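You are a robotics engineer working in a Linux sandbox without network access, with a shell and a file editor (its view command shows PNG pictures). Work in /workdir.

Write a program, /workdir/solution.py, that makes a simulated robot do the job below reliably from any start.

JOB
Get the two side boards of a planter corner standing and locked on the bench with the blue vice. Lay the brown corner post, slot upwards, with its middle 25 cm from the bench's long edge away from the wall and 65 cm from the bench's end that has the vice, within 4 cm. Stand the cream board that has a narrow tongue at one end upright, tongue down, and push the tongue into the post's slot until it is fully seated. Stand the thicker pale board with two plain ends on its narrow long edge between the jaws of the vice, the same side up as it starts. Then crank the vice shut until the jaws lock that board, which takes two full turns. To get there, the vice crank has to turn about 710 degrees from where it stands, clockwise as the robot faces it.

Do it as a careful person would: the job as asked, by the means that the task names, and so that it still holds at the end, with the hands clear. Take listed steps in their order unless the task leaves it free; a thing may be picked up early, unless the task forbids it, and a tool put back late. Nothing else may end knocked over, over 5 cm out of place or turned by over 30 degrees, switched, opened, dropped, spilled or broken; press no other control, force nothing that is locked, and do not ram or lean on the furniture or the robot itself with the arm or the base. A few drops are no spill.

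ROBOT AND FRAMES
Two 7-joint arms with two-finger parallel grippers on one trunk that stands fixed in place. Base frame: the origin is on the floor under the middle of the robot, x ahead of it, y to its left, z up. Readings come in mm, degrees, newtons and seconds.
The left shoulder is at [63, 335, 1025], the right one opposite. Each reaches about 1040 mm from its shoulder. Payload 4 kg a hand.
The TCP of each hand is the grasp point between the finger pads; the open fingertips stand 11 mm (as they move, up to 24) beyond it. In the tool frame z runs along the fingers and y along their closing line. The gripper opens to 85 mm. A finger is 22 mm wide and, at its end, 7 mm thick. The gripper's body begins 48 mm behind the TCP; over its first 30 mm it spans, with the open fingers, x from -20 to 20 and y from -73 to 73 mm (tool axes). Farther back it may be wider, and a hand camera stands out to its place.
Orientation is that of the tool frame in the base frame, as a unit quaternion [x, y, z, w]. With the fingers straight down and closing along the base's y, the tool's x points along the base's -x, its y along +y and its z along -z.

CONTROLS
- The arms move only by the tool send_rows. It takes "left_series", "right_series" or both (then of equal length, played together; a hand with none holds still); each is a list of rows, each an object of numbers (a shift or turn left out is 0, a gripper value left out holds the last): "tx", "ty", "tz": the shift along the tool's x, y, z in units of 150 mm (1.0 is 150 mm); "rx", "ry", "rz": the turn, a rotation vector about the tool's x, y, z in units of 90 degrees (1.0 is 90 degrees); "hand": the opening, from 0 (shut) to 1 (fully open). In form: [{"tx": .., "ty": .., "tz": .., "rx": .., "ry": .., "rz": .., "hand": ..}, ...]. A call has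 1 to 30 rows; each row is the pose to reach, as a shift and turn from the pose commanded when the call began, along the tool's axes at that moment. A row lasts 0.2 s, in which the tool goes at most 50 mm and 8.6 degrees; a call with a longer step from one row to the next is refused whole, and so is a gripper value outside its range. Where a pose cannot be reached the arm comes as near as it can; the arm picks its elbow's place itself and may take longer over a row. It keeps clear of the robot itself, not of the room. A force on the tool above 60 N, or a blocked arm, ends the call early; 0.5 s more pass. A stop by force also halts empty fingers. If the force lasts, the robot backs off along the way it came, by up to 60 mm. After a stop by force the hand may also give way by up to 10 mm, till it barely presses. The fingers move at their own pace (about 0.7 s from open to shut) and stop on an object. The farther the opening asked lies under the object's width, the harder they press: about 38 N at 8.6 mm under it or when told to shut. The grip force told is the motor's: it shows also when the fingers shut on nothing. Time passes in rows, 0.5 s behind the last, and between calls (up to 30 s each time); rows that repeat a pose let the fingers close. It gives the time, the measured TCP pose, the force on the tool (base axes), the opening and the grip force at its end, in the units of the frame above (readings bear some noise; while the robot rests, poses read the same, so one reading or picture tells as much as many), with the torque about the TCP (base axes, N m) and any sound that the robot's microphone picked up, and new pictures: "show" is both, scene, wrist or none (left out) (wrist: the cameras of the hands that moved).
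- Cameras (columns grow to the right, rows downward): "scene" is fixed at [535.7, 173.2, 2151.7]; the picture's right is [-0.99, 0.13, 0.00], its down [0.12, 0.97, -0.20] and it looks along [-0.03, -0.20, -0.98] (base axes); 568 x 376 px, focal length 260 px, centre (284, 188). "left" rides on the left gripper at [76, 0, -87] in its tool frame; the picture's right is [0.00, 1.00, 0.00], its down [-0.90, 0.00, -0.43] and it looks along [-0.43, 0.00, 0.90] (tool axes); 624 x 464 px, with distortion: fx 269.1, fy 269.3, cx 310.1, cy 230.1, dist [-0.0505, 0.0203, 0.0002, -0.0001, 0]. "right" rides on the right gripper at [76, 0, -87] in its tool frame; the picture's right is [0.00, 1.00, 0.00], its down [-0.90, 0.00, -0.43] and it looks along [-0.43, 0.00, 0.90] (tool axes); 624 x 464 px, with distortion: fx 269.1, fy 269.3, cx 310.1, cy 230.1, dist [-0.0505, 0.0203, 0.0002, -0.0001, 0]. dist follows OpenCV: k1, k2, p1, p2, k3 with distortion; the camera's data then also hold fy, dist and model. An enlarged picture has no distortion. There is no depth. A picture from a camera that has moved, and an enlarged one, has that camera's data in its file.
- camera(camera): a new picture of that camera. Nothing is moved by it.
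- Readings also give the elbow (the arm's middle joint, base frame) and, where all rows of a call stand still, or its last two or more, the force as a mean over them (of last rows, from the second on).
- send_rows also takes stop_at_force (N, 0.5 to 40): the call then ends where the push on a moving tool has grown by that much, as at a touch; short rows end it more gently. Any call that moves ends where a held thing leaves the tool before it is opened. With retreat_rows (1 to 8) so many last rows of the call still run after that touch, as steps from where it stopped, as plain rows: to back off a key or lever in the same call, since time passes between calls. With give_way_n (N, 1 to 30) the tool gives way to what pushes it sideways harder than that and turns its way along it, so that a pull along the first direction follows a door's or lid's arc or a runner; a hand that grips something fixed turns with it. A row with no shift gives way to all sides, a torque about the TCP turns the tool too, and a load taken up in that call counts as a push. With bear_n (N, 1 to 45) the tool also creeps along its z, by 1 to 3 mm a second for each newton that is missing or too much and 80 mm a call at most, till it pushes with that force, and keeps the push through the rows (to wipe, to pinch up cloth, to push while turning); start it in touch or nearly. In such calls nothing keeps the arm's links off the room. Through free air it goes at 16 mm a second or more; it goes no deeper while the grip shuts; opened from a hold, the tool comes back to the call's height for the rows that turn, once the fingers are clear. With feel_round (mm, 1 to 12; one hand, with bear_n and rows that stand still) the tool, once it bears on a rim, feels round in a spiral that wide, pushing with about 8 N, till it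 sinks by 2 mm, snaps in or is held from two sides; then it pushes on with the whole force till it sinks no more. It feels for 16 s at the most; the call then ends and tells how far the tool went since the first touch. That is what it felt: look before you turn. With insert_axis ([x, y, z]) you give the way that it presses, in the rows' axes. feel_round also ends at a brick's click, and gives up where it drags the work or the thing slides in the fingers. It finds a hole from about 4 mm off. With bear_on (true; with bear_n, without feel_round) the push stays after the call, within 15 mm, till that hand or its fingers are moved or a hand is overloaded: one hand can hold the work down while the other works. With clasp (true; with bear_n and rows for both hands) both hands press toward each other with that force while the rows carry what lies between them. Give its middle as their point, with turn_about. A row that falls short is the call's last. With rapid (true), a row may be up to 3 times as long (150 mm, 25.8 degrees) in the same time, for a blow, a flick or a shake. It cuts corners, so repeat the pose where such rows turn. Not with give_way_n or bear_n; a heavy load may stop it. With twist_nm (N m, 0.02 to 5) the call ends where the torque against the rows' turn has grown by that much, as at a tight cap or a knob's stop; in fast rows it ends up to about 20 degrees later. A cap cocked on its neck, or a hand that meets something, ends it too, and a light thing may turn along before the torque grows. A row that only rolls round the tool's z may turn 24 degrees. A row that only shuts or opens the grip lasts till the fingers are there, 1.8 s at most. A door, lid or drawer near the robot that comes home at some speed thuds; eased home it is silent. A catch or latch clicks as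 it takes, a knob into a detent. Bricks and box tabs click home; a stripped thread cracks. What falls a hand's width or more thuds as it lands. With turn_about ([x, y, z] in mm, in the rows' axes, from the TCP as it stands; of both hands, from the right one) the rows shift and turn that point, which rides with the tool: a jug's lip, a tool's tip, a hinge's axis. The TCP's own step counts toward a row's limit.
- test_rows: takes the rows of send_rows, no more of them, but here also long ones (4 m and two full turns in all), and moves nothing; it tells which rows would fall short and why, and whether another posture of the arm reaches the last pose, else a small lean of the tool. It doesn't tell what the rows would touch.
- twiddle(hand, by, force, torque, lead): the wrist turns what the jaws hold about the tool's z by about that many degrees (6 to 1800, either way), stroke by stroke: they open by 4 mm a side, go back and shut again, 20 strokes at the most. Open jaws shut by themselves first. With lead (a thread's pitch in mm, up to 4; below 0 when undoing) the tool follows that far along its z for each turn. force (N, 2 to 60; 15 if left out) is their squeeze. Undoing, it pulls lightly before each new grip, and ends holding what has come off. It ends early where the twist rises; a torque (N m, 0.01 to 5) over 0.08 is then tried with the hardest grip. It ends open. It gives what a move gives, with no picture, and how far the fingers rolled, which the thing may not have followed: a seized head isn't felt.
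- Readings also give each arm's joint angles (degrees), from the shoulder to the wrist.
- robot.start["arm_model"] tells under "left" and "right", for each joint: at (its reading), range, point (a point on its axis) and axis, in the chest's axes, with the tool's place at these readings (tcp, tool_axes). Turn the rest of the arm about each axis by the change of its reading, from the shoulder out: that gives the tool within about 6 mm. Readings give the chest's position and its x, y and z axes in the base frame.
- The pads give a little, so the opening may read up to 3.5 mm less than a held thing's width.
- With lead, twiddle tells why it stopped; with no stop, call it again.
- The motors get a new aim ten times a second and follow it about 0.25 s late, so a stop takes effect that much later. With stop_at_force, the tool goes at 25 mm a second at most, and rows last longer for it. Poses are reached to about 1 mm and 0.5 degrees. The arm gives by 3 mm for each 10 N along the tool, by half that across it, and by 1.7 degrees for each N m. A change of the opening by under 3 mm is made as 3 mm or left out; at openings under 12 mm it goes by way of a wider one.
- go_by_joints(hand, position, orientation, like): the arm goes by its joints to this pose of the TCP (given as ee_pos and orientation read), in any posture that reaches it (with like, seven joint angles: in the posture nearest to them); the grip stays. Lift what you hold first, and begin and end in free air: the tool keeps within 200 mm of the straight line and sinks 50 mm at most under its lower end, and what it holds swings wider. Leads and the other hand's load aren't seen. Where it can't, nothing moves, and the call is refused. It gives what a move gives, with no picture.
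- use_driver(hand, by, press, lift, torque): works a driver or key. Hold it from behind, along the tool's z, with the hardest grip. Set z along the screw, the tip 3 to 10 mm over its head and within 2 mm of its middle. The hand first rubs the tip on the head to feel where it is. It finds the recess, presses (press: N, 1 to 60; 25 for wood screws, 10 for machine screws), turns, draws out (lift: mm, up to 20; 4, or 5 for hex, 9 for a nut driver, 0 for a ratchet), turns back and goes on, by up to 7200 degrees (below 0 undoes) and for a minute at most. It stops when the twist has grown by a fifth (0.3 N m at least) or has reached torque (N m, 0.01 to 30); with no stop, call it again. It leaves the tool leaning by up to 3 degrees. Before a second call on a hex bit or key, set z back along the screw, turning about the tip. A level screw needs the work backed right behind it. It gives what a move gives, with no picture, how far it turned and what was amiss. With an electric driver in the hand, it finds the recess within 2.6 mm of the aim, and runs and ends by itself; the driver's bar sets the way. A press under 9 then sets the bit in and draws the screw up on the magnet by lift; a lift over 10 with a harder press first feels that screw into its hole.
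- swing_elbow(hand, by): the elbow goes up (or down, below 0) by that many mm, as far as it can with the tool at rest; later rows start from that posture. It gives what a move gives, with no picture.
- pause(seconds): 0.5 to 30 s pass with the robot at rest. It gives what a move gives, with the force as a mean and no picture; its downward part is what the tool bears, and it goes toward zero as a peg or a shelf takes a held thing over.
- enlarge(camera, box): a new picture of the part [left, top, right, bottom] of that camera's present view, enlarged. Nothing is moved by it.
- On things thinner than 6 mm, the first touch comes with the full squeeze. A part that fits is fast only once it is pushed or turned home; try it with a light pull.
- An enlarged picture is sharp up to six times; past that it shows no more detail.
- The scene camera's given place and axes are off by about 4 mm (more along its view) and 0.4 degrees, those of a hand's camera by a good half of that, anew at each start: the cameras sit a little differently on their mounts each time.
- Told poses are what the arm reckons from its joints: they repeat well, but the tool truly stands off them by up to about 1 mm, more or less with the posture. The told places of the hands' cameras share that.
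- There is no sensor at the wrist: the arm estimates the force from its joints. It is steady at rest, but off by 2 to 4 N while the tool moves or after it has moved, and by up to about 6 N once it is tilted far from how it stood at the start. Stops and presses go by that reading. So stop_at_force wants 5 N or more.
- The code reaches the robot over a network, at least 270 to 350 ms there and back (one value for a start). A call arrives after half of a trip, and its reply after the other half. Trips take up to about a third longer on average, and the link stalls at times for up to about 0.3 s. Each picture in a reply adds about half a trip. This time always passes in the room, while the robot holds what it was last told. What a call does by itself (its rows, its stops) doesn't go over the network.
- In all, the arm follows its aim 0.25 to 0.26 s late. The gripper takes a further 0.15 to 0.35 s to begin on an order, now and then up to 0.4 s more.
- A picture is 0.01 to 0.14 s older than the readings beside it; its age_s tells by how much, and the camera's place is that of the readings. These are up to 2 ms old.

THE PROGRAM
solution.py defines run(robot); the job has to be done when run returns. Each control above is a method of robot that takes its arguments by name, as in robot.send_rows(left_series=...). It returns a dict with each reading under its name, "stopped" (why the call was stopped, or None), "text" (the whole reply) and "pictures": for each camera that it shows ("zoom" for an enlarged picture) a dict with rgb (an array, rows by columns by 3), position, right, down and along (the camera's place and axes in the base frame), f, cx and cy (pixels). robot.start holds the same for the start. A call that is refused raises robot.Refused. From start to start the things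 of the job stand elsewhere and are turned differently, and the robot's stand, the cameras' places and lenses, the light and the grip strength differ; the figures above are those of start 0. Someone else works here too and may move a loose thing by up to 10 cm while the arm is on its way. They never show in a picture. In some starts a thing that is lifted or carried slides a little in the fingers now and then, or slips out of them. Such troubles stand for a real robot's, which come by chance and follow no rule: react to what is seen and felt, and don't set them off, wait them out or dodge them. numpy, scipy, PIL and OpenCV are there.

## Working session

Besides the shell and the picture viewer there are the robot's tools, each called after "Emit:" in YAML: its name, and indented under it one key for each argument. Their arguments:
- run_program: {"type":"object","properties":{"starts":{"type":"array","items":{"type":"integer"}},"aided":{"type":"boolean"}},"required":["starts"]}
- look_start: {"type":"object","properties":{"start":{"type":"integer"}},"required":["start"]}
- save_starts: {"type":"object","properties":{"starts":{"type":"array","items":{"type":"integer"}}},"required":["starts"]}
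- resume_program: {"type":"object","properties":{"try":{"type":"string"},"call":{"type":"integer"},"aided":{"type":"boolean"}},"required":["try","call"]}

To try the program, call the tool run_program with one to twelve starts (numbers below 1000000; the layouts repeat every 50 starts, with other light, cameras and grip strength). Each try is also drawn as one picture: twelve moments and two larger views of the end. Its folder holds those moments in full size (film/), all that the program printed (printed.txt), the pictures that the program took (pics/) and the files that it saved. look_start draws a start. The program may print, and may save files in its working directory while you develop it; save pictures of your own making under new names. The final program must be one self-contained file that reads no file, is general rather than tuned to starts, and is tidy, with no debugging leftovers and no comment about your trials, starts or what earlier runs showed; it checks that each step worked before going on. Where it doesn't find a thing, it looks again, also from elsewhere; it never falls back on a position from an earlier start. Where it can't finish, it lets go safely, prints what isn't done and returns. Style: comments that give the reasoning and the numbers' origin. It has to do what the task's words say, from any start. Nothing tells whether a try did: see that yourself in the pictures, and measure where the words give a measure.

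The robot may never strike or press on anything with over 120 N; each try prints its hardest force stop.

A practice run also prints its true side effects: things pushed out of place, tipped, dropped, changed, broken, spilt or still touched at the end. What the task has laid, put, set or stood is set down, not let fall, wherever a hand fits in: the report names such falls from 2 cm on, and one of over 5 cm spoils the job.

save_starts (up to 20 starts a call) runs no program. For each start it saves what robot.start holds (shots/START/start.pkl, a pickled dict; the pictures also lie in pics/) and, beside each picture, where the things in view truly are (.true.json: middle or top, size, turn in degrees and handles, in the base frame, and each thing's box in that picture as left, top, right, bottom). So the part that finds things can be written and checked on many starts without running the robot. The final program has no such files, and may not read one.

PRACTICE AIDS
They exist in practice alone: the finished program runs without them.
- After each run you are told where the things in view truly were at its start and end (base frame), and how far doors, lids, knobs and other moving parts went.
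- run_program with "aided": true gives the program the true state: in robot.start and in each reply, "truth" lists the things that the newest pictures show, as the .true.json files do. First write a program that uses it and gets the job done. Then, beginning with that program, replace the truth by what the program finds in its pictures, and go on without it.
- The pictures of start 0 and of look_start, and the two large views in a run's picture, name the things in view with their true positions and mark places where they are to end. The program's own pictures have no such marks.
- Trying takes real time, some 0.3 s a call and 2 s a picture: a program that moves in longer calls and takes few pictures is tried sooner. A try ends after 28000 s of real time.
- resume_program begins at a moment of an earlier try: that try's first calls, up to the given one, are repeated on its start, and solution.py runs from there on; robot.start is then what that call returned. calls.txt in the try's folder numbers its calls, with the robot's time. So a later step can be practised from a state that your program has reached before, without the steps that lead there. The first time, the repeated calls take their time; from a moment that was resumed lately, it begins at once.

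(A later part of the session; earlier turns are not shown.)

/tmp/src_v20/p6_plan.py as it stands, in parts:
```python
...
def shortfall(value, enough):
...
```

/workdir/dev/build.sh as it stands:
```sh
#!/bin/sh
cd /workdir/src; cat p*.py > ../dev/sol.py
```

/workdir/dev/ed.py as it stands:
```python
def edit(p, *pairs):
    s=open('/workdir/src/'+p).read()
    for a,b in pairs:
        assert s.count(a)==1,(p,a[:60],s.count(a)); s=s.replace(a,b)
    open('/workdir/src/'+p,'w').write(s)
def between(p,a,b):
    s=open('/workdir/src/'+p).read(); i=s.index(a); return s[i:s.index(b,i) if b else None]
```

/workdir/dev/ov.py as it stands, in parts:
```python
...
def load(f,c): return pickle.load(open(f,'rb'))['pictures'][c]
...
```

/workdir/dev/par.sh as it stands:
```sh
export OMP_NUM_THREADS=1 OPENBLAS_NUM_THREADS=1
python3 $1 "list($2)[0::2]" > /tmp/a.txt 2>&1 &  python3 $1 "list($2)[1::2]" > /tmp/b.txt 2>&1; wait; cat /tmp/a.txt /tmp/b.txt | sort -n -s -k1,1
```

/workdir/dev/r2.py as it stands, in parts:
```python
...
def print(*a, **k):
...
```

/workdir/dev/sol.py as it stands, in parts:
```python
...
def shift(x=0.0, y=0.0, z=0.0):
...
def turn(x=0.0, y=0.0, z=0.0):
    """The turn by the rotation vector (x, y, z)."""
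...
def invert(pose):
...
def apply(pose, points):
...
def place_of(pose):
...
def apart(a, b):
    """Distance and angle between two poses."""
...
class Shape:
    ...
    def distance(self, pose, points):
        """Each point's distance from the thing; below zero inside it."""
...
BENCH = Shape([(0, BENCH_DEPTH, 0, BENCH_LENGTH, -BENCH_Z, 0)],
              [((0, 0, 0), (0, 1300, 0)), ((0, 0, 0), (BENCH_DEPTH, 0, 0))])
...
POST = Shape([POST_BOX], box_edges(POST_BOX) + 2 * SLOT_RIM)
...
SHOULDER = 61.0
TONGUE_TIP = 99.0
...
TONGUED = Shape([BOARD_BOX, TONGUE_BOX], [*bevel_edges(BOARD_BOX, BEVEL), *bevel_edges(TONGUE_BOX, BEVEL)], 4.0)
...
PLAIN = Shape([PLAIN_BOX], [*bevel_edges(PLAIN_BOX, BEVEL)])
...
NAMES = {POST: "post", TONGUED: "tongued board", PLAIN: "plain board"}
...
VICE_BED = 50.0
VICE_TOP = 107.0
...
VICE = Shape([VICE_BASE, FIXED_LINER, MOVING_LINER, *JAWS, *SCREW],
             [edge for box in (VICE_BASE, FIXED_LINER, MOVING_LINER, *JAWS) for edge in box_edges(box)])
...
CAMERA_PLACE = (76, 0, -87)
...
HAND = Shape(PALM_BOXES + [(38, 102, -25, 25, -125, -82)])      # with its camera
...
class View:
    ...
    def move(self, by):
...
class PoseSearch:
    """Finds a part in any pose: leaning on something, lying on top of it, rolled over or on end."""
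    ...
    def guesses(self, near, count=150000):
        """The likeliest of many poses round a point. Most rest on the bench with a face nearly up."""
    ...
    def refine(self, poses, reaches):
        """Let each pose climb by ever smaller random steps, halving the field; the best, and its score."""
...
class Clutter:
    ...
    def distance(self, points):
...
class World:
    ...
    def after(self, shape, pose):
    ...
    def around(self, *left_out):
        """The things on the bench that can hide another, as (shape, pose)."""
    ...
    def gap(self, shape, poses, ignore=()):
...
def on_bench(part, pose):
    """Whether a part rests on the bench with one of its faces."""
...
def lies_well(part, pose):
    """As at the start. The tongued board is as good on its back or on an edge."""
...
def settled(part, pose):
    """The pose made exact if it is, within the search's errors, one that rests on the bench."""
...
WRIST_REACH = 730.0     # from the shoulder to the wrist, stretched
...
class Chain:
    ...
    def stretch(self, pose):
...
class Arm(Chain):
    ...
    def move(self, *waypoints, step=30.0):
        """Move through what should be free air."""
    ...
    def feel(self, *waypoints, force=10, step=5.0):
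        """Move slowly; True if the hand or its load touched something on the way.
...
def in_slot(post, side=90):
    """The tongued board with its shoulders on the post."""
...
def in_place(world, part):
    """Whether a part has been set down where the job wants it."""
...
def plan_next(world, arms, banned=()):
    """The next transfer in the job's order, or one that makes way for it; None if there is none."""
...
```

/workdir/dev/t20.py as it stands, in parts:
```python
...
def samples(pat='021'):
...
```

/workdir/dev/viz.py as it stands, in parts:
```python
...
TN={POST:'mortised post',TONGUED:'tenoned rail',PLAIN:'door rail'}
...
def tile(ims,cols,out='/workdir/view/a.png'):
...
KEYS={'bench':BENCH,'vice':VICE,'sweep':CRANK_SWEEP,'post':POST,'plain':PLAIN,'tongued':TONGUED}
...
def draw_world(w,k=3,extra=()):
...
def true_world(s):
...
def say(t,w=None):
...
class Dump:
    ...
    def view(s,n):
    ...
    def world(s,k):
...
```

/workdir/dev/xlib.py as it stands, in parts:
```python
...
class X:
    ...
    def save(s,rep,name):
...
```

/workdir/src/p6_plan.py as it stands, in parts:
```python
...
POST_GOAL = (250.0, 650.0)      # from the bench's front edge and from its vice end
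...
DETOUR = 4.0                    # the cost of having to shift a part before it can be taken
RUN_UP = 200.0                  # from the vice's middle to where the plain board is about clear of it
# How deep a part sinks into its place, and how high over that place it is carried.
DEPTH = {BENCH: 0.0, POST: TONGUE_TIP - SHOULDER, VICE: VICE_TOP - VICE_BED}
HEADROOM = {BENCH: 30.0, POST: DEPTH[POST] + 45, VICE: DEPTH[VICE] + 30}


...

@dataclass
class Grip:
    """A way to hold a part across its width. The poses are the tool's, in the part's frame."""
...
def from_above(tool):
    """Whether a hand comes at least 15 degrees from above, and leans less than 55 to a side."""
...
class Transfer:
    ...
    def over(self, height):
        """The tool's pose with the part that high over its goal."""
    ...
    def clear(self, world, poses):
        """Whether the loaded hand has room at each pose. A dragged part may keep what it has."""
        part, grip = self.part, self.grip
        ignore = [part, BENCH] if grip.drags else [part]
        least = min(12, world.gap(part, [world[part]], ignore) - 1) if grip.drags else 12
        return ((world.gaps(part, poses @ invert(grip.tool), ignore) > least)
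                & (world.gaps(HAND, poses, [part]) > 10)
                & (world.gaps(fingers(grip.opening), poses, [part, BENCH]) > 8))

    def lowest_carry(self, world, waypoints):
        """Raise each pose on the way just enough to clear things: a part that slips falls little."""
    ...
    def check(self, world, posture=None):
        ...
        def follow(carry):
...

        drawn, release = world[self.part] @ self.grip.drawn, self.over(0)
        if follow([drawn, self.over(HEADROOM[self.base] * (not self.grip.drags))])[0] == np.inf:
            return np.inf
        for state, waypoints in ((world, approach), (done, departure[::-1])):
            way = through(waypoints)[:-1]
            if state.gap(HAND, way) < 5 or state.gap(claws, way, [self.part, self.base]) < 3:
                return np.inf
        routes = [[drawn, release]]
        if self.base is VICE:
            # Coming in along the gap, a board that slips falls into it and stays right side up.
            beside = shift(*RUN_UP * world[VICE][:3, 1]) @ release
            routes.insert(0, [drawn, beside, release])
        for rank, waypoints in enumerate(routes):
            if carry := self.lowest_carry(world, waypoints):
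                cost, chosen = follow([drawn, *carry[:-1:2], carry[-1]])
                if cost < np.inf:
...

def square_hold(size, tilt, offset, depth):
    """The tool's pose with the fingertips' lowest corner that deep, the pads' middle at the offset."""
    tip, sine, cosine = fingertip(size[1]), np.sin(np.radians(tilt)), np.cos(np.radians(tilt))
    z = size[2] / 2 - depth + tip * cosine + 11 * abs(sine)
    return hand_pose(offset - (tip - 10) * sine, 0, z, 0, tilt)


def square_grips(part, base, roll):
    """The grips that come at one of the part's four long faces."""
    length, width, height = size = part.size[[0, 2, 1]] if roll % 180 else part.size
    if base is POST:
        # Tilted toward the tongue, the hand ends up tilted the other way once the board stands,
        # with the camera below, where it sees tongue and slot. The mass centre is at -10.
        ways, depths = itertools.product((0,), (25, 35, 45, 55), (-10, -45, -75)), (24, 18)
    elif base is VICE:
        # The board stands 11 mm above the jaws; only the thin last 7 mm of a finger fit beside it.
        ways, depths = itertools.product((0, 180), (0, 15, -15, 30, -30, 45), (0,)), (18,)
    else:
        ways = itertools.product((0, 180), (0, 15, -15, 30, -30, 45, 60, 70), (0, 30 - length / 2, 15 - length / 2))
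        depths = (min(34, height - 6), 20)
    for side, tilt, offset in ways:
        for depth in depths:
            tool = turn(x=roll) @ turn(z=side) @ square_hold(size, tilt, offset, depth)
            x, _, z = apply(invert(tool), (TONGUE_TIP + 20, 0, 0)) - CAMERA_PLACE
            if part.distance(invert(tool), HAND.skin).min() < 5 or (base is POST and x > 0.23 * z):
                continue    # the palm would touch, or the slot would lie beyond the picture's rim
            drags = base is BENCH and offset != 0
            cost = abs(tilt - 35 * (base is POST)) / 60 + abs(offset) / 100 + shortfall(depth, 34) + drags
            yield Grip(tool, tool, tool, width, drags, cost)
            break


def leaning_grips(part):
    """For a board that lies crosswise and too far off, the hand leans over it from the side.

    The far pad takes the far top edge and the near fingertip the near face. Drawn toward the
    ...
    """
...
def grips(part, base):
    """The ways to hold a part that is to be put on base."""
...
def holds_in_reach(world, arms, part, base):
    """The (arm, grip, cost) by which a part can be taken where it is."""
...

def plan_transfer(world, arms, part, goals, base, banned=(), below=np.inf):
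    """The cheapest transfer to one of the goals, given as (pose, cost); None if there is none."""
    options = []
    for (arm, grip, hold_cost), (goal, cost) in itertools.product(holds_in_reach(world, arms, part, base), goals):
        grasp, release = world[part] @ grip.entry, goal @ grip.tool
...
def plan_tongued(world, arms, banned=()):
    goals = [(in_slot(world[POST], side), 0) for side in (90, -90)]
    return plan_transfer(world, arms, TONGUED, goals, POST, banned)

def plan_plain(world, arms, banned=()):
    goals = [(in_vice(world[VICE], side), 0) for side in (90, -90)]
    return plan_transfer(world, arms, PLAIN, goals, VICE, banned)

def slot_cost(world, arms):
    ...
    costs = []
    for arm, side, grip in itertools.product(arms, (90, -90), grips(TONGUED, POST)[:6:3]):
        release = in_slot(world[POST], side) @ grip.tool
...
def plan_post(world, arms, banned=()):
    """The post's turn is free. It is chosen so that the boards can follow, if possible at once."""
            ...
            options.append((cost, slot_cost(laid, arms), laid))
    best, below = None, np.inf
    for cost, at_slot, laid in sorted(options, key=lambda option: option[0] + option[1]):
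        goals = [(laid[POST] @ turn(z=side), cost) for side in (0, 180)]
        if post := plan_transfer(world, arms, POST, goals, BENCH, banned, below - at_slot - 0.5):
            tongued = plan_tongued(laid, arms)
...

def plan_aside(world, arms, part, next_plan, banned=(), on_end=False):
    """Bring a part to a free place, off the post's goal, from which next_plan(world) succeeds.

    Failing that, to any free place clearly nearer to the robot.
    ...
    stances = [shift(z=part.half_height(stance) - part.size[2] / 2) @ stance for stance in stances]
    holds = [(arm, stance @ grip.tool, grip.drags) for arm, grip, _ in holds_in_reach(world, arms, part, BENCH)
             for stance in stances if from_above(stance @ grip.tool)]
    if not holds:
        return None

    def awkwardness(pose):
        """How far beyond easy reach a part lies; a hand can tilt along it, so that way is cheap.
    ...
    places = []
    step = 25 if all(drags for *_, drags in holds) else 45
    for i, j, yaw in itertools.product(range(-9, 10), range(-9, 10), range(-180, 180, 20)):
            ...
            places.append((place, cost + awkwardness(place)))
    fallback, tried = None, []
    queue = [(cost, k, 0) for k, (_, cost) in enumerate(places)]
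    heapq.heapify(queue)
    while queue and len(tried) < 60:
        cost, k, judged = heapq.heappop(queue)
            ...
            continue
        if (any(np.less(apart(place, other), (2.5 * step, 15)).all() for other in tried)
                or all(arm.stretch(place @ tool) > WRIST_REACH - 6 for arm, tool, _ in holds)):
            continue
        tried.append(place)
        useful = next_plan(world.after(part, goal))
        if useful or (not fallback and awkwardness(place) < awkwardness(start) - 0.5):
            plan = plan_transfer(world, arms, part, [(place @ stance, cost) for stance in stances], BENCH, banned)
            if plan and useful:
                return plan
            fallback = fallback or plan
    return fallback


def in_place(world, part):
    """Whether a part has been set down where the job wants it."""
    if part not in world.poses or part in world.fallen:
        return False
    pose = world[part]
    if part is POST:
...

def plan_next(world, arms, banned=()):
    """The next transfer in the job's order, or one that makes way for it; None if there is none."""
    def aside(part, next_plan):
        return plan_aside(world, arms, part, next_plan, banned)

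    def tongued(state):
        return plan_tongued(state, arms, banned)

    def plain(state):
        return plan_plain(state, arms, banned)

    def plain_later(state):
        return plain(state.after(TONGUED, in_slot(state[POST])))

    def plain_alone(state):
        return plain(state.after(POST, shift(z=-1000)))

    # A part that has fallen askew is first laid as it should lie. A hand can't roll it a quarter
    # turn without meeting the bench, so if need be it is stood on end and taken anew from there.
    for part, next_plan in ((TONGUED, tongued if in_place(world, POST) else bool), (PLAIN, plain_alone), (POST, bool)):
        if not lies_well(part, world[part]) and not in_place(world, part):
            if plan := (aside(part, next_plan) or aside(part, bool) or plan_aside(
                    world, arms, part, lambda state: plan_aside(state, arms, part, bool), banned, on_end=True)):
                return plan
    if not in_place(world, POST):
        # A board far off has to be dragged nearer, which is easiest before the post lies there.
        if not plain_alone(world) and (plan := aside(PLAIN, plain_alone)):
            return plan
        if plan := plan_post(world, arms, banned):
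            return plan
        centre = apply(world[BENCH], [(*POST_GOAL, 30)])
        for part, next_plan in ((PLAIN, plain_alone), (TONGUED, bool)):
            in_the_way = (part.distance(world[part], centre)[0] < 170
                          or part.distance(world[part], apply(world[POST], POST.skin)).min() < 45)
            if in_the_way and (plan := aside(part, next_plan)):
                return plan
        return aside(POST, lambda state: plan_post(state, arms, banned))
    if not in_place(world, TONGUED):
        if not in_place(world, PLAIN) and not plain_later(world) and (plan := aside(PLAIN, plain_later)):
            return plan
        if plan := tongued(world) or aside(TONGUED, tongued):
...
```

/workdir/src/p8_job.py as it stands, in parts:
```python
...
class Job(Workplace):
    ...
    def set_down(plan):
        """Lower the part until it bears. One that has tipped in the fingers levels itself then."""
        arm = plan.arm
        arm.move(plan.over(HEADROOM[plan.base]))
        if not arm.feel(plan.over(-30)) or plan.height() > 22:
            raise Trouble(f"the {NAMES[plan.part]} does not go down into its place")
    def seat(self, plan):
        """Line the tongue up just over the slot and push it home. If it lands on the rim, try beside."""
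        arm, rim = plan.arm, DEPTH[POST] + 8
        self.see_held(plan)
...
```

```bash
cd /workdir/dev; cat > t10.py <<'E'
from viz import *
import sys
def chain(w,arms,n=10):
    out=''; t0=time.time()
    for k in range(n):
        if all(in_place(w,p) for p in NAMES): break
        p=plan_next(w,arms); out+=' | '+say(p)
        if p is None: out+=' FAIL'; break
        w=w.after(p.part,p.goal)
    else: out+=' LOOP'
    return out+' %.0fs'%(time.time()-t0)
if __name__=='__main__':
  for s in eval(sys.argv[1]):
    w,arms=true_world(s); print('%2d '%s+chain(w,arms),flush=True)
E
cat > t21.py <<'E'
from viz import *
from t20 import samples
from t10 import chain
import os
sel=eval(sys.argv[1])
for k,(d,f) in enumerate(samples()):
    if k not in sel: continue
    part=KEYS[f['shape']]; w,arms=d.world(-1); w.poses.update({KEYS[a]:p for a,p in f['poses'].items()})
    cache='/tmp/fall%d.npy'%k
    if not os.path.exists(cache):
        S=PoseSearch([d.view(n) for n in f['ns'][:3]],part,w[BENCH],w.around(part)); np.save(cache,S.refine(S.guesses(place_of(f['lost'])),(10,8,6,4,3,2.5,2.5))[0])
    pose=np.load(cache)
    if pose[2,2]<0: pose=pose@turn(x=180)
    w.poses[part]=settled(part,pose); w.fallen.add(part)
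    if part is PLAIN: w.poses[TONGUED]=in_slot(w[POST])
    print(k,d.path.split('start')[1],f['shape'],f['truth'][TN[part]]['tilt'],on_bench(part,w[part]),chain(w,arms),flush=True)
E
sh par.sh t21.py 'range(15)'
```

```text
0 9 tongued 0 True  | toSL1.0 t25 h120 | plVL0.7 t0 h110 1s
1 9 plain 33 False  | plbL1.1 t0 h10 | plVL0.9 t0 h110 2s
2 10 tongued 0 False  | tobL2.8 t0 h0 | toSL2.6 t45 h159 | plVL1.6 t45 h107 3s
3 10 plain 0 False  | - FAIL 0s
4 11 tongued 0 False  | tobL2.5 t-15 h0 | toSL0.8 t35 h154 | plVR1.2 t15 h110 3s
5 11 plain 19 False  | plbR1.5 t0 h16 | plVR0.8 t0 h85 2s
6 12 tongued 87 False  | tobL1.7 t180 l90 h0 | toSL2.0 t90 l90 h130 | plVR1.4 t-15 h110 6s
7 13 tongued 0 True  | toSL0.7 t35 h154 | plVL1.2 t15 h110 1s
8 13 plain 50 False  | - FAIL 1s
9 14 tongued 0 True  | tobL1.3 t0 h39 | toSL1.4 t35 h158 | plVR1.2 t-15 h110 4s
10 14 plain 0 False  | plbR1.5 t15 h0 | plVR0.9 t0 h110 3s
11 15 tongued 0 True  | - FAIL 2s
12 15 plain 90 False  | plbR3.4 t90 l-90 h33 END | plbR1.8 t30 h7 | plVR0.8 t0 h110 16s
13 16 tongued 27 False  | tobL3.2 t-45 h1 | tobR1.3 t0 h0 | toSL1.3 t35 h157 | plVR2.0 t45 h110 14s
14 16 plain 36 False  | plbR2.0 t30 h13 | plVR0.9 t0 h110 2s
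```

```bash
cd /workdir/dev; timeout 570 sh par.sh t10.py 'range(40)'
```

```text
 0  | pobL4.5 t-15 h0 | tobL1.0 t0 h0 | toSL0.9 t35 h156 | plVR1.3 t-30 h110 6s
 1  | plbL3.3 t-30 drag h0 | pobL1.2 t0 h0 | toSL1.0 t35 h153 | plVL1.6 t0 h110 10s
 2  | plbL8.7 t0 l45 h68 | pobL2.3 t15 h0 | toSL1.4 t35 h114 | plVR2.1 t45 h77 7s
 3  | plbL3.8 t-45 h60 | pobL4.8 t30 h0 | tobL3.6 t-15 h60 | pobL1.6 t30 h0 | toSL0.7 t35 h157 | plVR1.9 t45 h107 23s
 4  | pobL5.9 t15 h0 | plbL4.8 t-45 h30 | toSL1.0 t35 h156 | plVR1.0 t0 h110 5s
 5  | pobR4.7 t-30 h30 | tobL1.2 t0 h0 | toSL1.2 t35 h156 | plVR2.7 t-45 h0 7s
 6  | plbR7.1 t30 l35 h2 | pobR1.3 t-15 h0 | toSL0.9 t35 h155 | plVR1.4 t15 h110 11s
 7  | plbR1.9 t45 h0 | pobL1.3 t-15 h0 | toSL0.6 t35 h157 | plVR1.5 t30 h110 16s
 8  | pobL4.5 t0 h0 | tobL1.6 t0 h0 | toSL0.6 t35 h156 | plVR1.2 t15 h110 4s
 9  | plbL1.1 t0 h0 | pobL0.9 t0 h0 | toSL0.7 t35 h127 | plVL0.7 t0 h110 7s
10  | plbL9.1 t0 l-35 h1 | pobL1.2 t15 h0 | toSL0.6 t35 h129 | plVL3.0 t-45 h230 26s
11  | plbR1.5 t30 h0 | pobL1.6 t15 h0 | toSL1.0 t35 h156 | plVR1.2 t15 h110 12s
12  | plbR8.4 t-33 l45 h8 | pobL1.5 t-15 h0 | toSL1.2 t25 h148 | plVR1.4 t-30 h90 8s
13  | pobL1.1 t0 h0 | toSL1.0 t35 h156 | plVL1.2 t15 h110 5s
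14  | plbR5.5 t-26 l-15 h0 | pobR4.2 t0 h0 | tobL2.2 t0 h0 | toSL1.7 t45 h161 | plVR1.2 t-15 h110 12s
15  | plbL3.3 t-15 h120 | pobL4.7 t-15 h0 | tobL4.4 t0 drag h0 | tobL1.6 t0 h60 | toSR1.4 t25 h146 | plVL2.7 t-45 h210 35s
16  | plbL10.3 t-33 l45 h3 | pobL5.6 t45 drag h0 | toSL1.0 t25 h146 | plVR1.1 t30 h107 9s
17  | plbR7.3 t-30 l35 h2 | tobL0.7 t0 h0 | pobL1.5 t15 h0 | toSL1.0 t35 h156 | plVR1.4 t-30 h90 11s
18  | pobL4.4 t0 h0 | tobL1.1 t0 h0 | toSL1.0 t35 h153 | plVL2.0 t0 h200 11s
19  | pobL4.7 t15 h0 | tobL4.9 t0 drag h0 | tobL2.3 t0 h60 | toSR1.4 t25 h146 | plVR2.3 t45 h90 16s
20  | pobL4.7 t0 h0 | tobL1.6 t0 h0 | toSL2.8 t25 h152 | plVL0.8 t0 h110 10s
21  | plbL5.7 t0 l-25 h0 | pobL2.0 t0 h0 | toSL1.8 t25 h148 | plVL0.7 t0 h80 9s
22  | pobL4.7 t30 h0 | tobL1.6 t0 h0 | toSL0.7 t35 h157 | plVR2.3 t-30 h110 11s
23  | plbL9.2 t-30 l-35 drag h0 | pobL4.4 t-15 h0 | tobL4.2 t0 h60 | toSL4.5 t45 h197 | plVL2.2 t-45 h120 21s
24  | plbL2.6 t0 h0 | pobL4.2 t0 h0 | tobL1.4 t0 h0 | toSL1.6 t25 h150 | plVL1.3 t0 h110 27s
25  | pobL5.8 t0 h0 | tobL1.2 t0 h0 | toSL2.4 t45 h190 | plVL2.1 t0 h60 18s
26  | pobL1.3 t0 h0 | toSL1.0 t35 h132 | plVL0.9 t0 h110 5s
27  | plbR1.1 t30 h0 | pobL2.3 t-15 h0 | toSL1.0 t35 h114 | plVR1.2 t15 h110 6s
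28  | plbL7.7 t0 l-35 h0 | pobL3.5 t-30 h60 | toSL1.6 t25 h146 | plVR0.8 t0 h110 8s
29  | plbL8.1 t27 l-25 h0 | pobL1.5 t15 h0 | toSL0.9 t35 h154 | plVR1.3 t15 h110 9s
30  | plbL2.7 t0 drag h0 | pobL4.2 t0 h0 | tobL1.6 t0 h0 | toSL1.5 t25 h146 | plVL1.3 t0 h80 8s
31  | tobL1.5 t0 h0 | pobL6.4 t-15 h0 | plbL8.2 t-30 l-35 h62 | toSL1.8 t35 h158 | plVR1.1 t-15 h110 59s
32  | plbL2.0 t30 h20 | pobL4.6 t-15 h60 | tobL1.1 t0 h0 | toSL1.4 t25 h149 | plVR1.0 t15 h107 9s
33  | plbL1.8 t30 h0 | pobL1.5 t-15 h0 | toSL1.0 t35 h154 | plVR2.3 t45 h107 8s
34  | pobL1.3 t-15 h0 | toSL0.9 t35 h158 | plVR3.1 t45 h0 7s
35  | pobL4.6 t0 h0 | toSL3.1 t25 h150 | plVR3.4 t45 h110 7s
36  | plbL1.8 t30 h0 | pobL4.6 t15 h0 | tobL2.6 t0 h0 | toSL1.4 t35 h159 | plVR1.3 t15 h110 13s
37  | plbL7.3 t27 l25 h0 | pobL5.0 t30 h0 | tobL5.8 t-30 drag h0 | tobL1.0 t0 h0 | toSL2.1 t25 h152 | plVR1.2 t30 h107 32s
38  | plbL2.6 t-15 h30 | pobL4.3 t0 h0 | tobL2.5 t0 h30 | toSL2.2 t25 h149 | plVL0.9 t-15 h110 12s
39  | pobL4.8 t0 h0 | tobL1.3 t0 h0 | toSL1.8 t35 h159 | plVL1.8 t-15 h90 16s
```

```bash
cd /workdir/dev; python3 - <<'E'
from ed import *
edit('p6_plan.py',
('''RUN_UP = 200.0                  # from the vice's middle to where the plain board is about clear of it
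''','''RUN_UP = 235.0                  # from the vice's middle to where the plain board is 20 mm clear of it
'''),
('''# How deep a part sinks into its place, and how high over that place it is carried.
DEPTH = {BENCH: 0.0, POST: TONGUE_TIP - SHOULDER, VICE: VICE_TOP - VICE_BED}
HEADROOM = {BENCH: 30.0, POST: DEPTH[POST] + 45, VICE: DEPTH[VICE] + 30}
''','''TONGUE_LENGTH = TONGUE_TIP - SHOULDER
# How high over its place a part arrives, by what it is put on.
HEADROOM = {BENCH: 30.0, POST: TONGUE_LENGTH + 25, VICE: 25.0}
'''),
('''        least = min(12, world.gap(part, [world[part]], ignore) - 1) if grip.drags else 12
''','''        least = 8 if self.base is VICE else 12      # the open jaws leave 10 mm on either side
        if grip.drags:
            least = min(least, world.gap(part, [world[part]], ignore) - 1)
'''),
(between('p6_plan.py','        routes = [[drawn','def square_hold'),
'''        routes = [([drawn, release], self.base is VICE)]
        if self.base is VICE:
            # Coming in along the gap, a board stays low, and right side up if it slips. The hand
            # waits two rows before the gap, or it would cut the corner.
            beside = shift(*RUN_UP * world[VICE][:3, 1]) @ release
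            routes.insert(0, ([drawn, beside, beside, beside, release], 0))
        best = np.inf
        for waypoints, cost in routes:
            if cost + 0.3 < best and (carry := self.lowest_carry(world, waypoints)):
                arm_cost, chosen = follow([drawn, *carry[:-1:2], carry[-1]])
                cost += arm_cost + (max(pose[2, 3] for pose in carry) - self.over(HEADROOM[self.base])[2, 3]) / 100
                if cost < best:
                    best, self.carry, self.posture = cost, carry, chosen
        return best


'''),
(between('p6_plan.py','    length, width, height = size = part','def leaning_grips'),
'''    _, width, height = size = part.size[[0, 2, 1]] if roll % 180 else part.size
    if base is POST:
        # Tilted toward the tongue, the hand ends up tilted the other way once the board stands,
        # with the camera below, where it sees tongue and slot. The mass centre is at -10.
        spots, tilts, depths = [(0, -10), (0, -45), (0, -75)], (25, 35, 45, 55), (24, 18)
    elif base is VICE:
        # The board stands 11 mm above the jaws; only the thin last 7 mm of a finger fit beside it.
        spots, tilts, depths = [(0, 0), (180, 0)], (0, 15, -15, 30, -30, 45), (18,)
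    else:
        spots = [(side, offset) for side, end in ((0, part.low[0, 0]), (180, -part.high[0, 0]))
                 for offset in (0, end + 15, end + 30, end / 2)]
        tilts, depths = (0, 15, -15, 30, -30, 45, 60, 70), (min(34, height - 6), 20)
    for (side, offset), tilt in itertools.product(spots, tilts):
        for depth in depths:
            tool = turn(x=roll) @ turn(z=side) @ square_hold(size, tilt, offset, depth)
            x, _, z = apply(invert(tool), (TONGUE_TIP + 20, 0, 0)) - CAMERA_PLACE
            if part.distance(invert(tool), HAND.skin).min() < 5 or (base is POST and x > 0.23 * z):
                continue    # the palm would touch, or the slot would lie beyond the picture's rim
            # Only the light tongued board stays level when it is lifted off its middle.
            drags = base is BENCH and abs(offset) > 50 * (part is TONGUED)
            cost = abs(tilt - 35 * (base is POST)) / 60 + abs(offset) / 100 + shortfall(depth, 34) + drags
            yield Grip(tool, tool, tool, width, drags, cost)
            break


'''),
('''def plan_aside(world, arms, part, next_plan, banned=(), on_end=False):
    """Bring a part to a free place, off the post's goal, from which next_plan(world) succeeds.
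''','''def cost_of(plan):
    return plan.cost if plan else np.inf


def plan_aside(world, arms, part, next_plan=None, banned=(), on_end=False):
    """Bring a part to a free place, off the post's goal, from which next_plan(world) does best.
'''),
('''    holds = [(arm, stance @ grip.tool, grip.drags) for arm, grip, _ in holds_in_reach(world, arms, part, BENCH)
             for stance in stances if from_above(stance @ grip.tool)]
    if not holds:
        return None
''','''    holds = [(arm, grip, cost) for arm, grip, cost in holds_in_reach(world, arms, part, BENCH)
             if any(from_above(stance @ grip.tool) for stance in stances)]
    if not holds:
        return None
'''),
('step = 25 if all(drags for *_, drags in holds) else 45','step = 25 if min(holds, key=lambda hold: hold[2])[1].drags else 45'),
('''    fallback, tried = None, []
''','''    best, below, fallback, tried = None, np.inf, None, []
    least = min(cost for *_, cost in holds) + (2 if next_plan else 1)   # what any place will add
'''),
('while queue and len(tried) < 60:','while queue and queue[0][0] + least < below and len(tried) < (25 if best else 60):'),
(between('p6_plan.py','        if (any(np.less(apart(place','def in_place'),
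'''        if (any(np.less(apart(place, other), (2.5 * step, 15)).all() for other in tried)
                or all(arm.stretch(place @ stance @ grip.tool) > WRIST_REACH - 6
                       for (arm, grip, _), stance in itertools.product(holds, stances))):
            continue
        tried.append(place)
        later = cost_of(next_plan(world.after(part, goal))) if next_plan else 0
        goals = [(place @ stance, cost) for stance in stances]
        if later < below:
            if plan := plan_transfer(world, holds, part, goals, BENCH, banned, below - later):
                best, below = plan, plan.cost + later
        elif not best and not fallback and awkwardness(place) < awkwardness(start) - 0.5:
            fallback = plan_transfer(world, holds, part, goals, BENCH, banned)
    return best or fallback


'''),
('''def plan_transfer(world, arms, part, goals, base, banned=(), below=np.inf):''','''def plan_transfer(world, holds, part, goals, base, banned=(), below=np.inf):'''),
('itertools.product(holds_in_reach(world, arms, part, base), goals)','itertools.product(holds, goals)'),
('plan_transfer(world, arms, TONGUED, goals, POST, banned)','plan_transfer(world, holds_in_reach(world, arms, TONGUED, POST), TONGUED, goals, POST, banned)'),
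('plan_transfer(world, arms, PLAIN, goals, VICE, banned)','plan_transfer(world, holds_in_reach(world, arms, PLAIN, VICE), PLAIN, goals, VICE, banned)'),
('''    best, below = None, np.inf
    for cost, at_slot, laid''','''    best, below, holds = None, np.inf, list(holds_in_reach(world, arms, POST, BENCH))
    for cost, at_slot, laid'''),
('plan_transfer(world, arms, POST, goals, BENCH, banned, below - at_slot - 0.5)','plan_transfer(world, holds, POST, goals, BENCH, banned, below - at_slot - 0.5)'),
('grips(TONGUED, POST)[:6:3]','grips(TONGUED, POST)[:2]'),
('''    if part not in world.poses or part in world.fallen:
        return False
''','''    # Between the jaws there is no room to take the plain board again, so it may stay as it fell.
    if part not in world.poses or (part in world.fallen and part is not PLAIN):
        return False
'''),
('def aside(part, next_plan):','def aside(part, next_plan=None):'),
('tongued if in_place(world, POST) else bool), (PLAIN, plain_alone), (POST, bool))','tongued if in_place(world, POST) else None), (PLAIN, plain_alone), (POST, None))'),
('aside(part, bool) or','aside(part) or'),('plan_aside(state, arms, part, bool)','plan_aside(state, arms, part)'),
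('(TONGUED, bool)','(TONGUED, None)'))
edit('p8_job.py',
('DEPTH[POST] + 8','TONGUE_LENGTH + 8'),
('''        arm = plan.arm
        arm.move(plan.over(HEADROOM[plan.base]))
        if not arm.feel(plan.over(-30))''','''        if not plan.arm.feel(plan.over(-30))'''))
E
sh build.sh; cat > t22.py <<'E'
# random troubles: kind 0 = a part moved by 5-10 cm at the start, kind 1 = tongued flat beside the laid post
from viz import *
from t10 import chain
def state(k):
    s,kind=k%40,k//40%2; rng=np.random.default_rng(k); w,arms=true_world(s)
    if kind==0:
        part=plan_next(w,arms).part
        while True:
            a=rng.uniform(0,6.283); p=shift(*rng.uniform(50,100)*np.array([np.cos(a),np.sin(a)]))@w[part]
            if w.gap(part,[p],[part,BENCH])>10 and apply(invert(w[BENCH])@p,part.skin)[:,0].min()>0: return w.after(part,p),arms,NAMES[part][:2]
    while (p:=plan_next(w,arms)).base is not POST: w=w.after(p.part,p.goal)
    while True:
        p=shift(*w[POST][:2,3]+rng.normal(0,110,2),865)@turn(z=rng.uniform(0,360))
        if 1<w.gap(TONGUED,[p],[TONGUED,BENCH]) and POST.distance(w[POST],apply(p,TONGUED.skin)).min()<30 and apply(invert(w[BENCH]),p[:3,3])[0]>30:
            w=w.after(TONGUED,p); w.fallen.add(TONGUED); return w,arms,'fell'
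if __name__=='__main__':
  for k in eval(sys.argv[1]):
    w,arms,what=state(k); print('%3d %s'%(k,what)+chain(w,arms),flush=True)
E
(sh par.sh t10.py 'range(40)' > /tmp/o1.txt; sh par.sh t22.py 'range(80)' > /tmp/o2.txt); cut -c1-150 /tmp/o1.txt
```

```text
Still running in the background as job /tmp/bash_jobs.1000/e855187ab4bd (pid 5379).
```

```bash
cut -c1-150 /tmp/o1.txt; cat /tmp/a.txt /tmp/b.txt | wc -l; ls /tmp/bash_jobs.1000/e855187ab4bd
```

```text
 0  | pobL4.5 t-15 h0 | tobL1.0 t0 h0 | toSL0.9 t35 h139 | plVR1.4 t-30 h60 6s
 1  | plbL2.9 t-30 drag h0 | pobL1.4 t0 h0 | toSL1.2 t35 h136 | plVL1.4 t0 h30 18s
 2  | plbR8.4 t30 l35 h62 | pobL2.4 t15 h0 | toSL1.5 t35 h97 | plVR0.5 t0 h45 10s
 3  | plbL4.1 t-45 h60 | pobL4.9 t30 h0 | tobL4.1 t0 h30 | toSR1.8 t25 h131 | plVR2.0 t30 h60 17s
 4  | pobL6.0 t15 h0 | plbL4.6 t-45 h30 | toSL1.0 t35 h140 | plVR0.9 t0 h45 17s
 5  | pobR5.2 t-30 h30 | tobL1.2 t0 h0 | toSL1.3 t35 h139 | plVR3.9 t-45 h0 13s
 6  | plbR7.1 t30 l35 h2 | pobR1.3 t-15 h0 | toSL0.9 t35 h137 | plVR1.5 t15 h60 11s
 7  | plbR1.9 t45 h0 | pobL1.3 t-15 h0 | toSL0.7 t35 h139 | plVR1.7 t30 h60 17s
 8  | pobL4.5 t0 h0 | tobL1.6 t0 h0 | toSL0.7 t35 h138 | plVR1.2 t15 h45 4s
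 9  | plbL1.1 t0 h0 | pobL1.0 t0 h0 | toSL0.7 t35 h110 | plVL0.8 t0 h50 7s
10  | plbR5.1 t-45 h0 | pobL1.2 t15 h0 | toSL0.7 t35 h136 | plVR1.6 t-45 h60 84s
11  | plbR1.5 t30 h0 | pobL1.6 t15 h0 | toSL1.0 t35 h138 | plVR1.3 t15 h60 11s
12  | plbL6.8 t27 l-25 h0 | pobL1.5 t-15 h0 | toSL1.2 t25 h131 | plVR0.7 t0 h45 8s
13  | pobL1.1 t0 h0 | toSL1.1 t35 h139 | plVL1.6 t15 h85 5s
14  | plbL2.6 t-45 h0 | pobR4.1 t0 h0 | tobL3.1 t0 h0 | toSL1.1 t35 h105 | plVR0.8 t0 h45 44s
15  | plbR2.6 t-45 h0 | pobL5.1 t15 h0 | tobL1.7 t0 h0 | toSL1.0 t35 h140 | plVR1.6 t-30 h60 30s
16  | plbR6.7 t-45 drag h0 | plbL2.1 t-15 h0 | pobL3.7 t0 drag h0 | toSL1.0 t25 h130 | plVR1.3 t30 h60 18s
17  | plbR7.3 t-30 l35 h2 | tobL0.7 t0 h0 | pobL1.5 t15 h0 | toSL1.1 t35 h139 | plVR1.5 t-30 h60 11s
18  | pobL4.3 t0 h0 | tobL1.1 t0 h0 | toSL1.0 t35 h135 | plVL2.7 t0 h80 16s
19  | pobL4.7 t15 h0 | tobL5.7 t0 h60 | tobL2.7 t15 h60 | toSR1.2 t25 h132 | plVR2.7 t45 h85 18s
20  | pobL4.7 t0 h0 | tobL1.9 t0 h0 | toSL1.1 t35 h142 | plVL1.7 t0 h60 19s
21  | plbL5.7 t0 l-25 h0 | pobL2.0 t0 h0 | toSL1.8 t25 h130 | plVL0.8 t0 h30 7s
22  | pobL4.6 t15 h0 | tobL1.6 t0 h0 | pobL1.5 t30 h0 | toSL0.7 t35 h139 | plVR2.4 t-30 h60 27s
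23  | plbL8.9 t-30 l-35 drag h0 | pobL4.3 t-15 h0 | tobL3.3 t0 h0 | toSL1.0 t35 h125 | plVL3.4 t-45 h120 31s
24  | plbL2.1 t0 drag h0 | pobL4.3 t0 h0 | tobL2.8 t15 h60 | toSL1.8 t55 h145 | plVL1.5 t0 h60 44s
25  | plbL1.0 t0 h0 | pobL2.0 t0 h0 | toSL1.8 t25 h133 | plVL0.8 t0 h45 7s
26  | pobL1.3 t0 h0 | toSL1.0 t35 h115 | plVL0.9 t0 h45 5s
27  | plbR1.1 t30 h0 | pobL2.4 t-15 h0 | toSL1.1 t35 h97 | plVR1.1 t15 h45 6s
28  | plbL8.6 t0 l-35 h0 | pobL3.9 t-30 h60 | toSL1.7 t25 h129 | plVR0.7 t0 h60 12s
29  | plbL8.7 t27 l-25 h0 | pobL1.7 t15 h0 | toSL0.9 t35 h137 | plVR0.7 t0 h30 20s
30  | plbL2.6 t15 drag h0 | pobL4.2 t0 h0 | tobL1.6 t0 h0 | toSL1.5 t25 h129 | plVL1.4 t0 h60 20s
31  | tobL1.5 t0 h0 | pobL6.4 t-15 h0 | plbL7.3 t-30 l-35 h2 | toSL1.9 t35 h142 | plVR1.4 t-15 h60 56s
32  | plbL2.1 t30 h20 | pobL5.1 t-15 h60 | tobL1.1 t0 h0 | toSL1.3 t25 h135 | plVR1.2 t15 h60 10s
33  | plbL2.1 t30 h0 | pobL1.5 t-30 h0 | toSL0.8 t35 h136 | plVR1.7 t-45 h60 7s
34  | pobL1.3 t-15 h0 | toSL0.9 t35 h142 | plVR3.8 t45 h0 8s
35  | pobL4.6 t0 h0 | toSL3.2 t25 h135 | plVR4.0 t45 h110 6s
36  | plbL1.8 t30 h0 | pobL4.5 t15 h0 | tobL4.0 t-15 h0 | toSL0.9 t35 h138 | plVR1.4 t15 h60 47s
37  | plbR5.5 t45 drag h0 | pobL5.0 t30 h0 | tobL6.2 t-30 drag h0 | tobL1.1 t0 h0 | toSL1.3 t35 h141 | plVR1.9 t45 h60 37s
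38  | plbL2.6 t-15 h30 | pobL4.3 t0 h0 | tobL1.4 t0 h0 | toSL1.3 t25 h135 | plVL1.0 t-15 h60 15s
39  | pobL4.6 t0 h0 | tobL0.8 t0 h0 | toSL3.0 t45 h142 | plVL2.8 t-15 h90 25s
80
pid
rc
stderr
stdout
waiter
```

```bash
grep -c . /tmp/o2.txt; grep "FAIL\|LOOP\|l45\|l-45\|Error" /tmp/o2.txt | cut -c1-200; echo; awk '{n=gsub(/\|/,"|"); c[$2 n]++} END{for(k in c) print k, c[k]}' /tmp/o2.txt | sort | tr '\n' ';'
```

```text
80
 10 pl | pobL7.2 t15 h60 | toSL0.8 t35 h137 | - FAIL 53s
 23 pl | plbL8.9 t-33 l-45 h8 | pobL4.3 t-15 h0 | tobL1.9 t0 h0 | toSL1.0 t35 h127 | plVL3.5 t-45 h120 24s
 28 pl | plbL9.4 t-33 l-45 h68 | pobL4.0 t-30 h60 | toSL1.7 t25 h129 | plVR0.7 t0 h30 5s
 31 to | - FAIL 48s
 40 fell | - FAIL 1s
 42 fell | - FAIL 16s
 43 fell | - FAIL 11s
 44 fell | - FAIL 1s
 48 fell | - FAIL 1s
 52 fell | - FAIL 1s
 57 fell | - FAIL 16s
 63 fell | - FAIL 4s
 65 fell | - FAIL 22s
 66 fell | - FAIL 1s
 69 fell | - FAIL 3s
 70 fell | - FAIL 5s
 74 fell | - FAIL 2s
 75 fell | - FAIL 25s

fell1 14;fell2 5;fell3 20;fell4 1;pl3 6;pl4 13;pl5 6;pl6 1;po3 4;po4 7;po5 2;to1 1;
```

```bash
cd /workdir/dev; cat > /tmp/a.py <<'E'
from viz import *
from t22 import state
import pickle
ims=[]; S={}
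for k in eval(sys.argv[1]):
    w,arms,_=state(k); S[k]=({a:w[b] for a,b in KEYS.items() if b in w.poses})
    im=draw_world(w,3)[:, 130:470].copy()
    h=list(holds_in_reach(w,arms,TONGUED,BENCH)); hp=list(holds_in_reach(w,arms,POST,BENCH))
    cv2.putText(im,'%d holds %d(%d lift) post %d'%(k,len(h),sum(not g.drags for _,g,_ in h),len(hp)),(2,im.shape[0]-5),0,.45,(200,0,0),1); ims.append(im)
pickle.dump(S,open(sys.argv[2],'wb')); pickle.dump(ims,open(sys.argv[2]+'.im','wb'))
E
export OMP_NUM_THREADS=1; python3 - '[40,42,43,44,48,52,57,10]' /tmp/s1.pkl < /tmp/a.py & python3 - '[63,65,66,69,70,74,75,31]' /tmp/s2.pkl < /tmp/a.py; wait; python3 -c "
from viz import *
tile(pickle.load(open('/tmp/s1.pkl.im','rb'))+pickle.load(open('/tmp/s2.pkl.im','rb')),4)"
```

```text
(no output)
```

View /workdir/view/a.png

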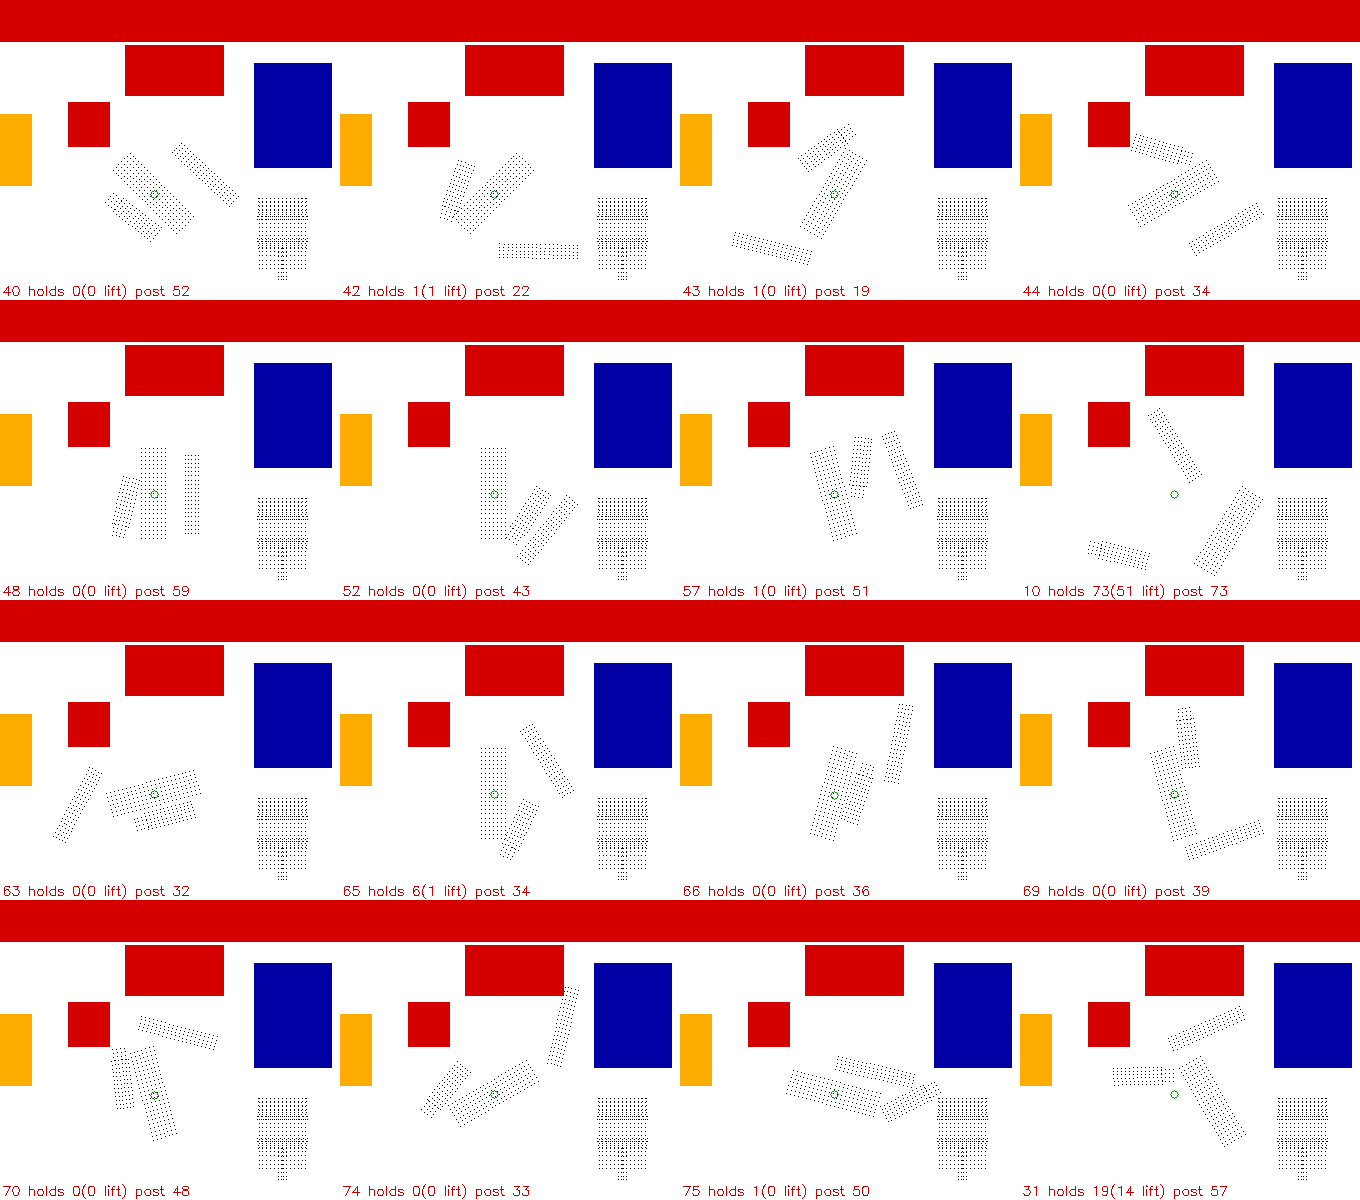

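```bash
cd /workdir/dev; python3 - <<'E'
from ed import *
edit('p6_plan.py',
(between('p6_plan.py','def plan_next','@dataclass\nclass Cranking'),
'''def plan_next(world, arms, banned=()):
    """The next transfer in the job's order, or one that makes way for it; None if there is none."""
    def aside(part, next_plan=None, state=world):
        return plan_aside(state, arms, part, next_plan, banned)

    def post(state):
        return plan_post(state, arms, banned)

    def tongued(state):
        return plan_tongued(state, arms, banned)

    def plain(state):
        return plan_plain(state, arms, banned)

    def plain_later(state):
        return plain(state.after(TONGUED, in_slot(state[POST])))

    def plain_alone(state):
        return plain(state.after(POST, shift(z=-1000)))

    def set_free(part, *neighbours):
        """Shift whatever leaves the fingers no room at a part."""
        for other in neighbours:
            if (other.distance(world[other], apply(world[part], part.skin)).min() < 100
                    and (plan := aside(other, lambda state: aside(part, None, state)))):
                return plan
        return None

    def put_right(part, next_plan):
        """A hand can't roll a part by a quarter turn without meeting the bench. So if need be
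        the part is stood on end, to be taken anew from there."""
        return (aside(part, next_plan) or aside(part)
                or plan_aside(world, arms, part, lambda state: aside(part, None, state), banned, on_end=True))

    def toward_post():
        # A board far off has to be dragged nearer, which is easiest before the post lies there.
        if not in_place(world, PLAIN) and not plain_alone(world) and (plan := aside(PLAIN, plain_alone)):
            return plan
        if plan := post(world):
            laid = world.after(POST, plan.goal)
            return plan if tongued(laid) or aside(TONGUED, tongued, laid) else aside(TONGUED) or plan
        centre = apply(world[BENCH], [(*POST_GOAL, 30)])
        for part, next_plan in ((PLAIN, plain_alone), (TONGUED, None)):
            if part.distance(world[part], centre)[0] < 170 and (plan := aside(part, next_plan)):
                return plan
        return aside(POST, post) or set_free(POST, TONGUED, PLAIN)

    def toward_tongued():
        if not in_place(world, PLAIN) and not plain_later(world) and (plan := aside(PLAIN, plain_later)):
            return plan
        if plan := tongued(world) or aside(TONGUED, tongued):
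            return plan
        if (plan := post(world)) and tongued(world.after(POST, plan.goal)):
            return plan
        return set_free(TONGUED, POST, PLAIN)

    # A part that has fallen askew is first laid as it should lie.
    for part, next_plan in ((TONGUED, tongued if in_place(world, POST) else None), (PLAIN, plain_alone), (POST, None)):
        if not lies_well(part, world[part]) and not in_place(world, part) and (plan := put_right(part, next_plan)):
            return plan
    if not in_place(world, POST):
        return toward_post()
    if not in_place(world, TONGUED):
        return toward_tongued()
    return plain(world) or aside(PLAIN, plain)


'''))
E
sh build.sh; cat > t23.py <<'E'
from viz import *
from t10 import chain
S={**pickle.load(open('/tmp/s1.pkl','rb')),**pickle.load(open('/tmp/s2.pkl','rb'))}
def load(k):
    w,arms=true_world(k%40); w.poses.update({KEYS[a]:p for a,p in S[k].items()}); return w,arms
if __name__=='__main__':
  for k in eval(sys.argv[1]):
    w,arms=load(k); print(k,chain(w,arms),flush=True)
E
timeout 560 sh par.sh t23.py '[40,42,43,44,48,52,57,63,65,66,69,70,74,75]'
```

```text
40  | pobL0.7 t-15 h0 | tobL1.0 t0 h0 | pobL1.4 t-15 h0 | toSL1.0 t35 h138 | plVR1.4 t-30 h60 9s
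42  | pobL0.9 t15 h0 | tobL2.0 t0 h0 | pobL1.7 t15 h0 | toSL0.9 t35 h140 | plVR0.7 t0 h30 46s
43  | - FAIL 170s
44  | - FAIL 6s
48  | pobL2.2 t0 h0 | plbR0.5 t15 h0 | tobL2.0 t0 h0 | pobL1.0 t0 h20 | toSL0.6 t35 h135 | plVR1.0 t0 h45 27s
52  | plbR2.1 t15 h0 | tobL4.3 t-15 h0 | toSL0.9 t35 h137 | plVR1.3 t15 h45 83s
57  | pobL1.0 t15 h0 | tobL3.5 t-30 h60 | pobL1.6 t15 h0 | toSR0.9 t35 h140 | plVR1.5 t-30 h60 119s
63  | pobL2.7 t-30 h0 | tobL1.6 t0 h0 | pobL2.1 t-30 h0 | toSL1.0 t35 h141 | plVL3.4 t-45 h120 33s
65  | pobL0.5 t0 h0 | tobL1.7 t0 h0 | pobL1.9 t0 h0 | toSL1.9 t25 h131 | plVL0.9 t0 h50 54s
66  | pobL1.2 t0 h0 | tobL1.4 t0 h30 | pobL2.3 t0 h0 | toSL2.1 t25 h135 | plVL1.0 t0 h60 8s
69  | pobL0.9 t15 h0 | tobL2.3 t45 h0 | tobR1.7 t30 h0 | pobL4.5 t15 h0 | tobR1.4 t30 h0 | pobL0.4 t15 h0 | tobR1.9 t30 h0 | tobR1.5 t30 h0 | tobR1.9 t30 h0 | tobR1.5 t30 h0 LOOP 107s
70  | pobL0.8 t0 h0 | tobL2.1 t0 drag h0 | pobL2.0 t0 h0 | toSL1.8 t25 h136 | plVL1.6 t0 h60 69s
74  | pobL0.6 t-15 h0 | tobL3.3 t0 h60 | toSR0.8 t35 h137 | plVR3.8 t45 h0 9s
75  | pobL2.0 t0 h0 | pobL5.6 t15 h0 | tobL3.4 t15 h0 | toSL1.2 t35 h142 | plVR3.5 t45 h110 78s
```

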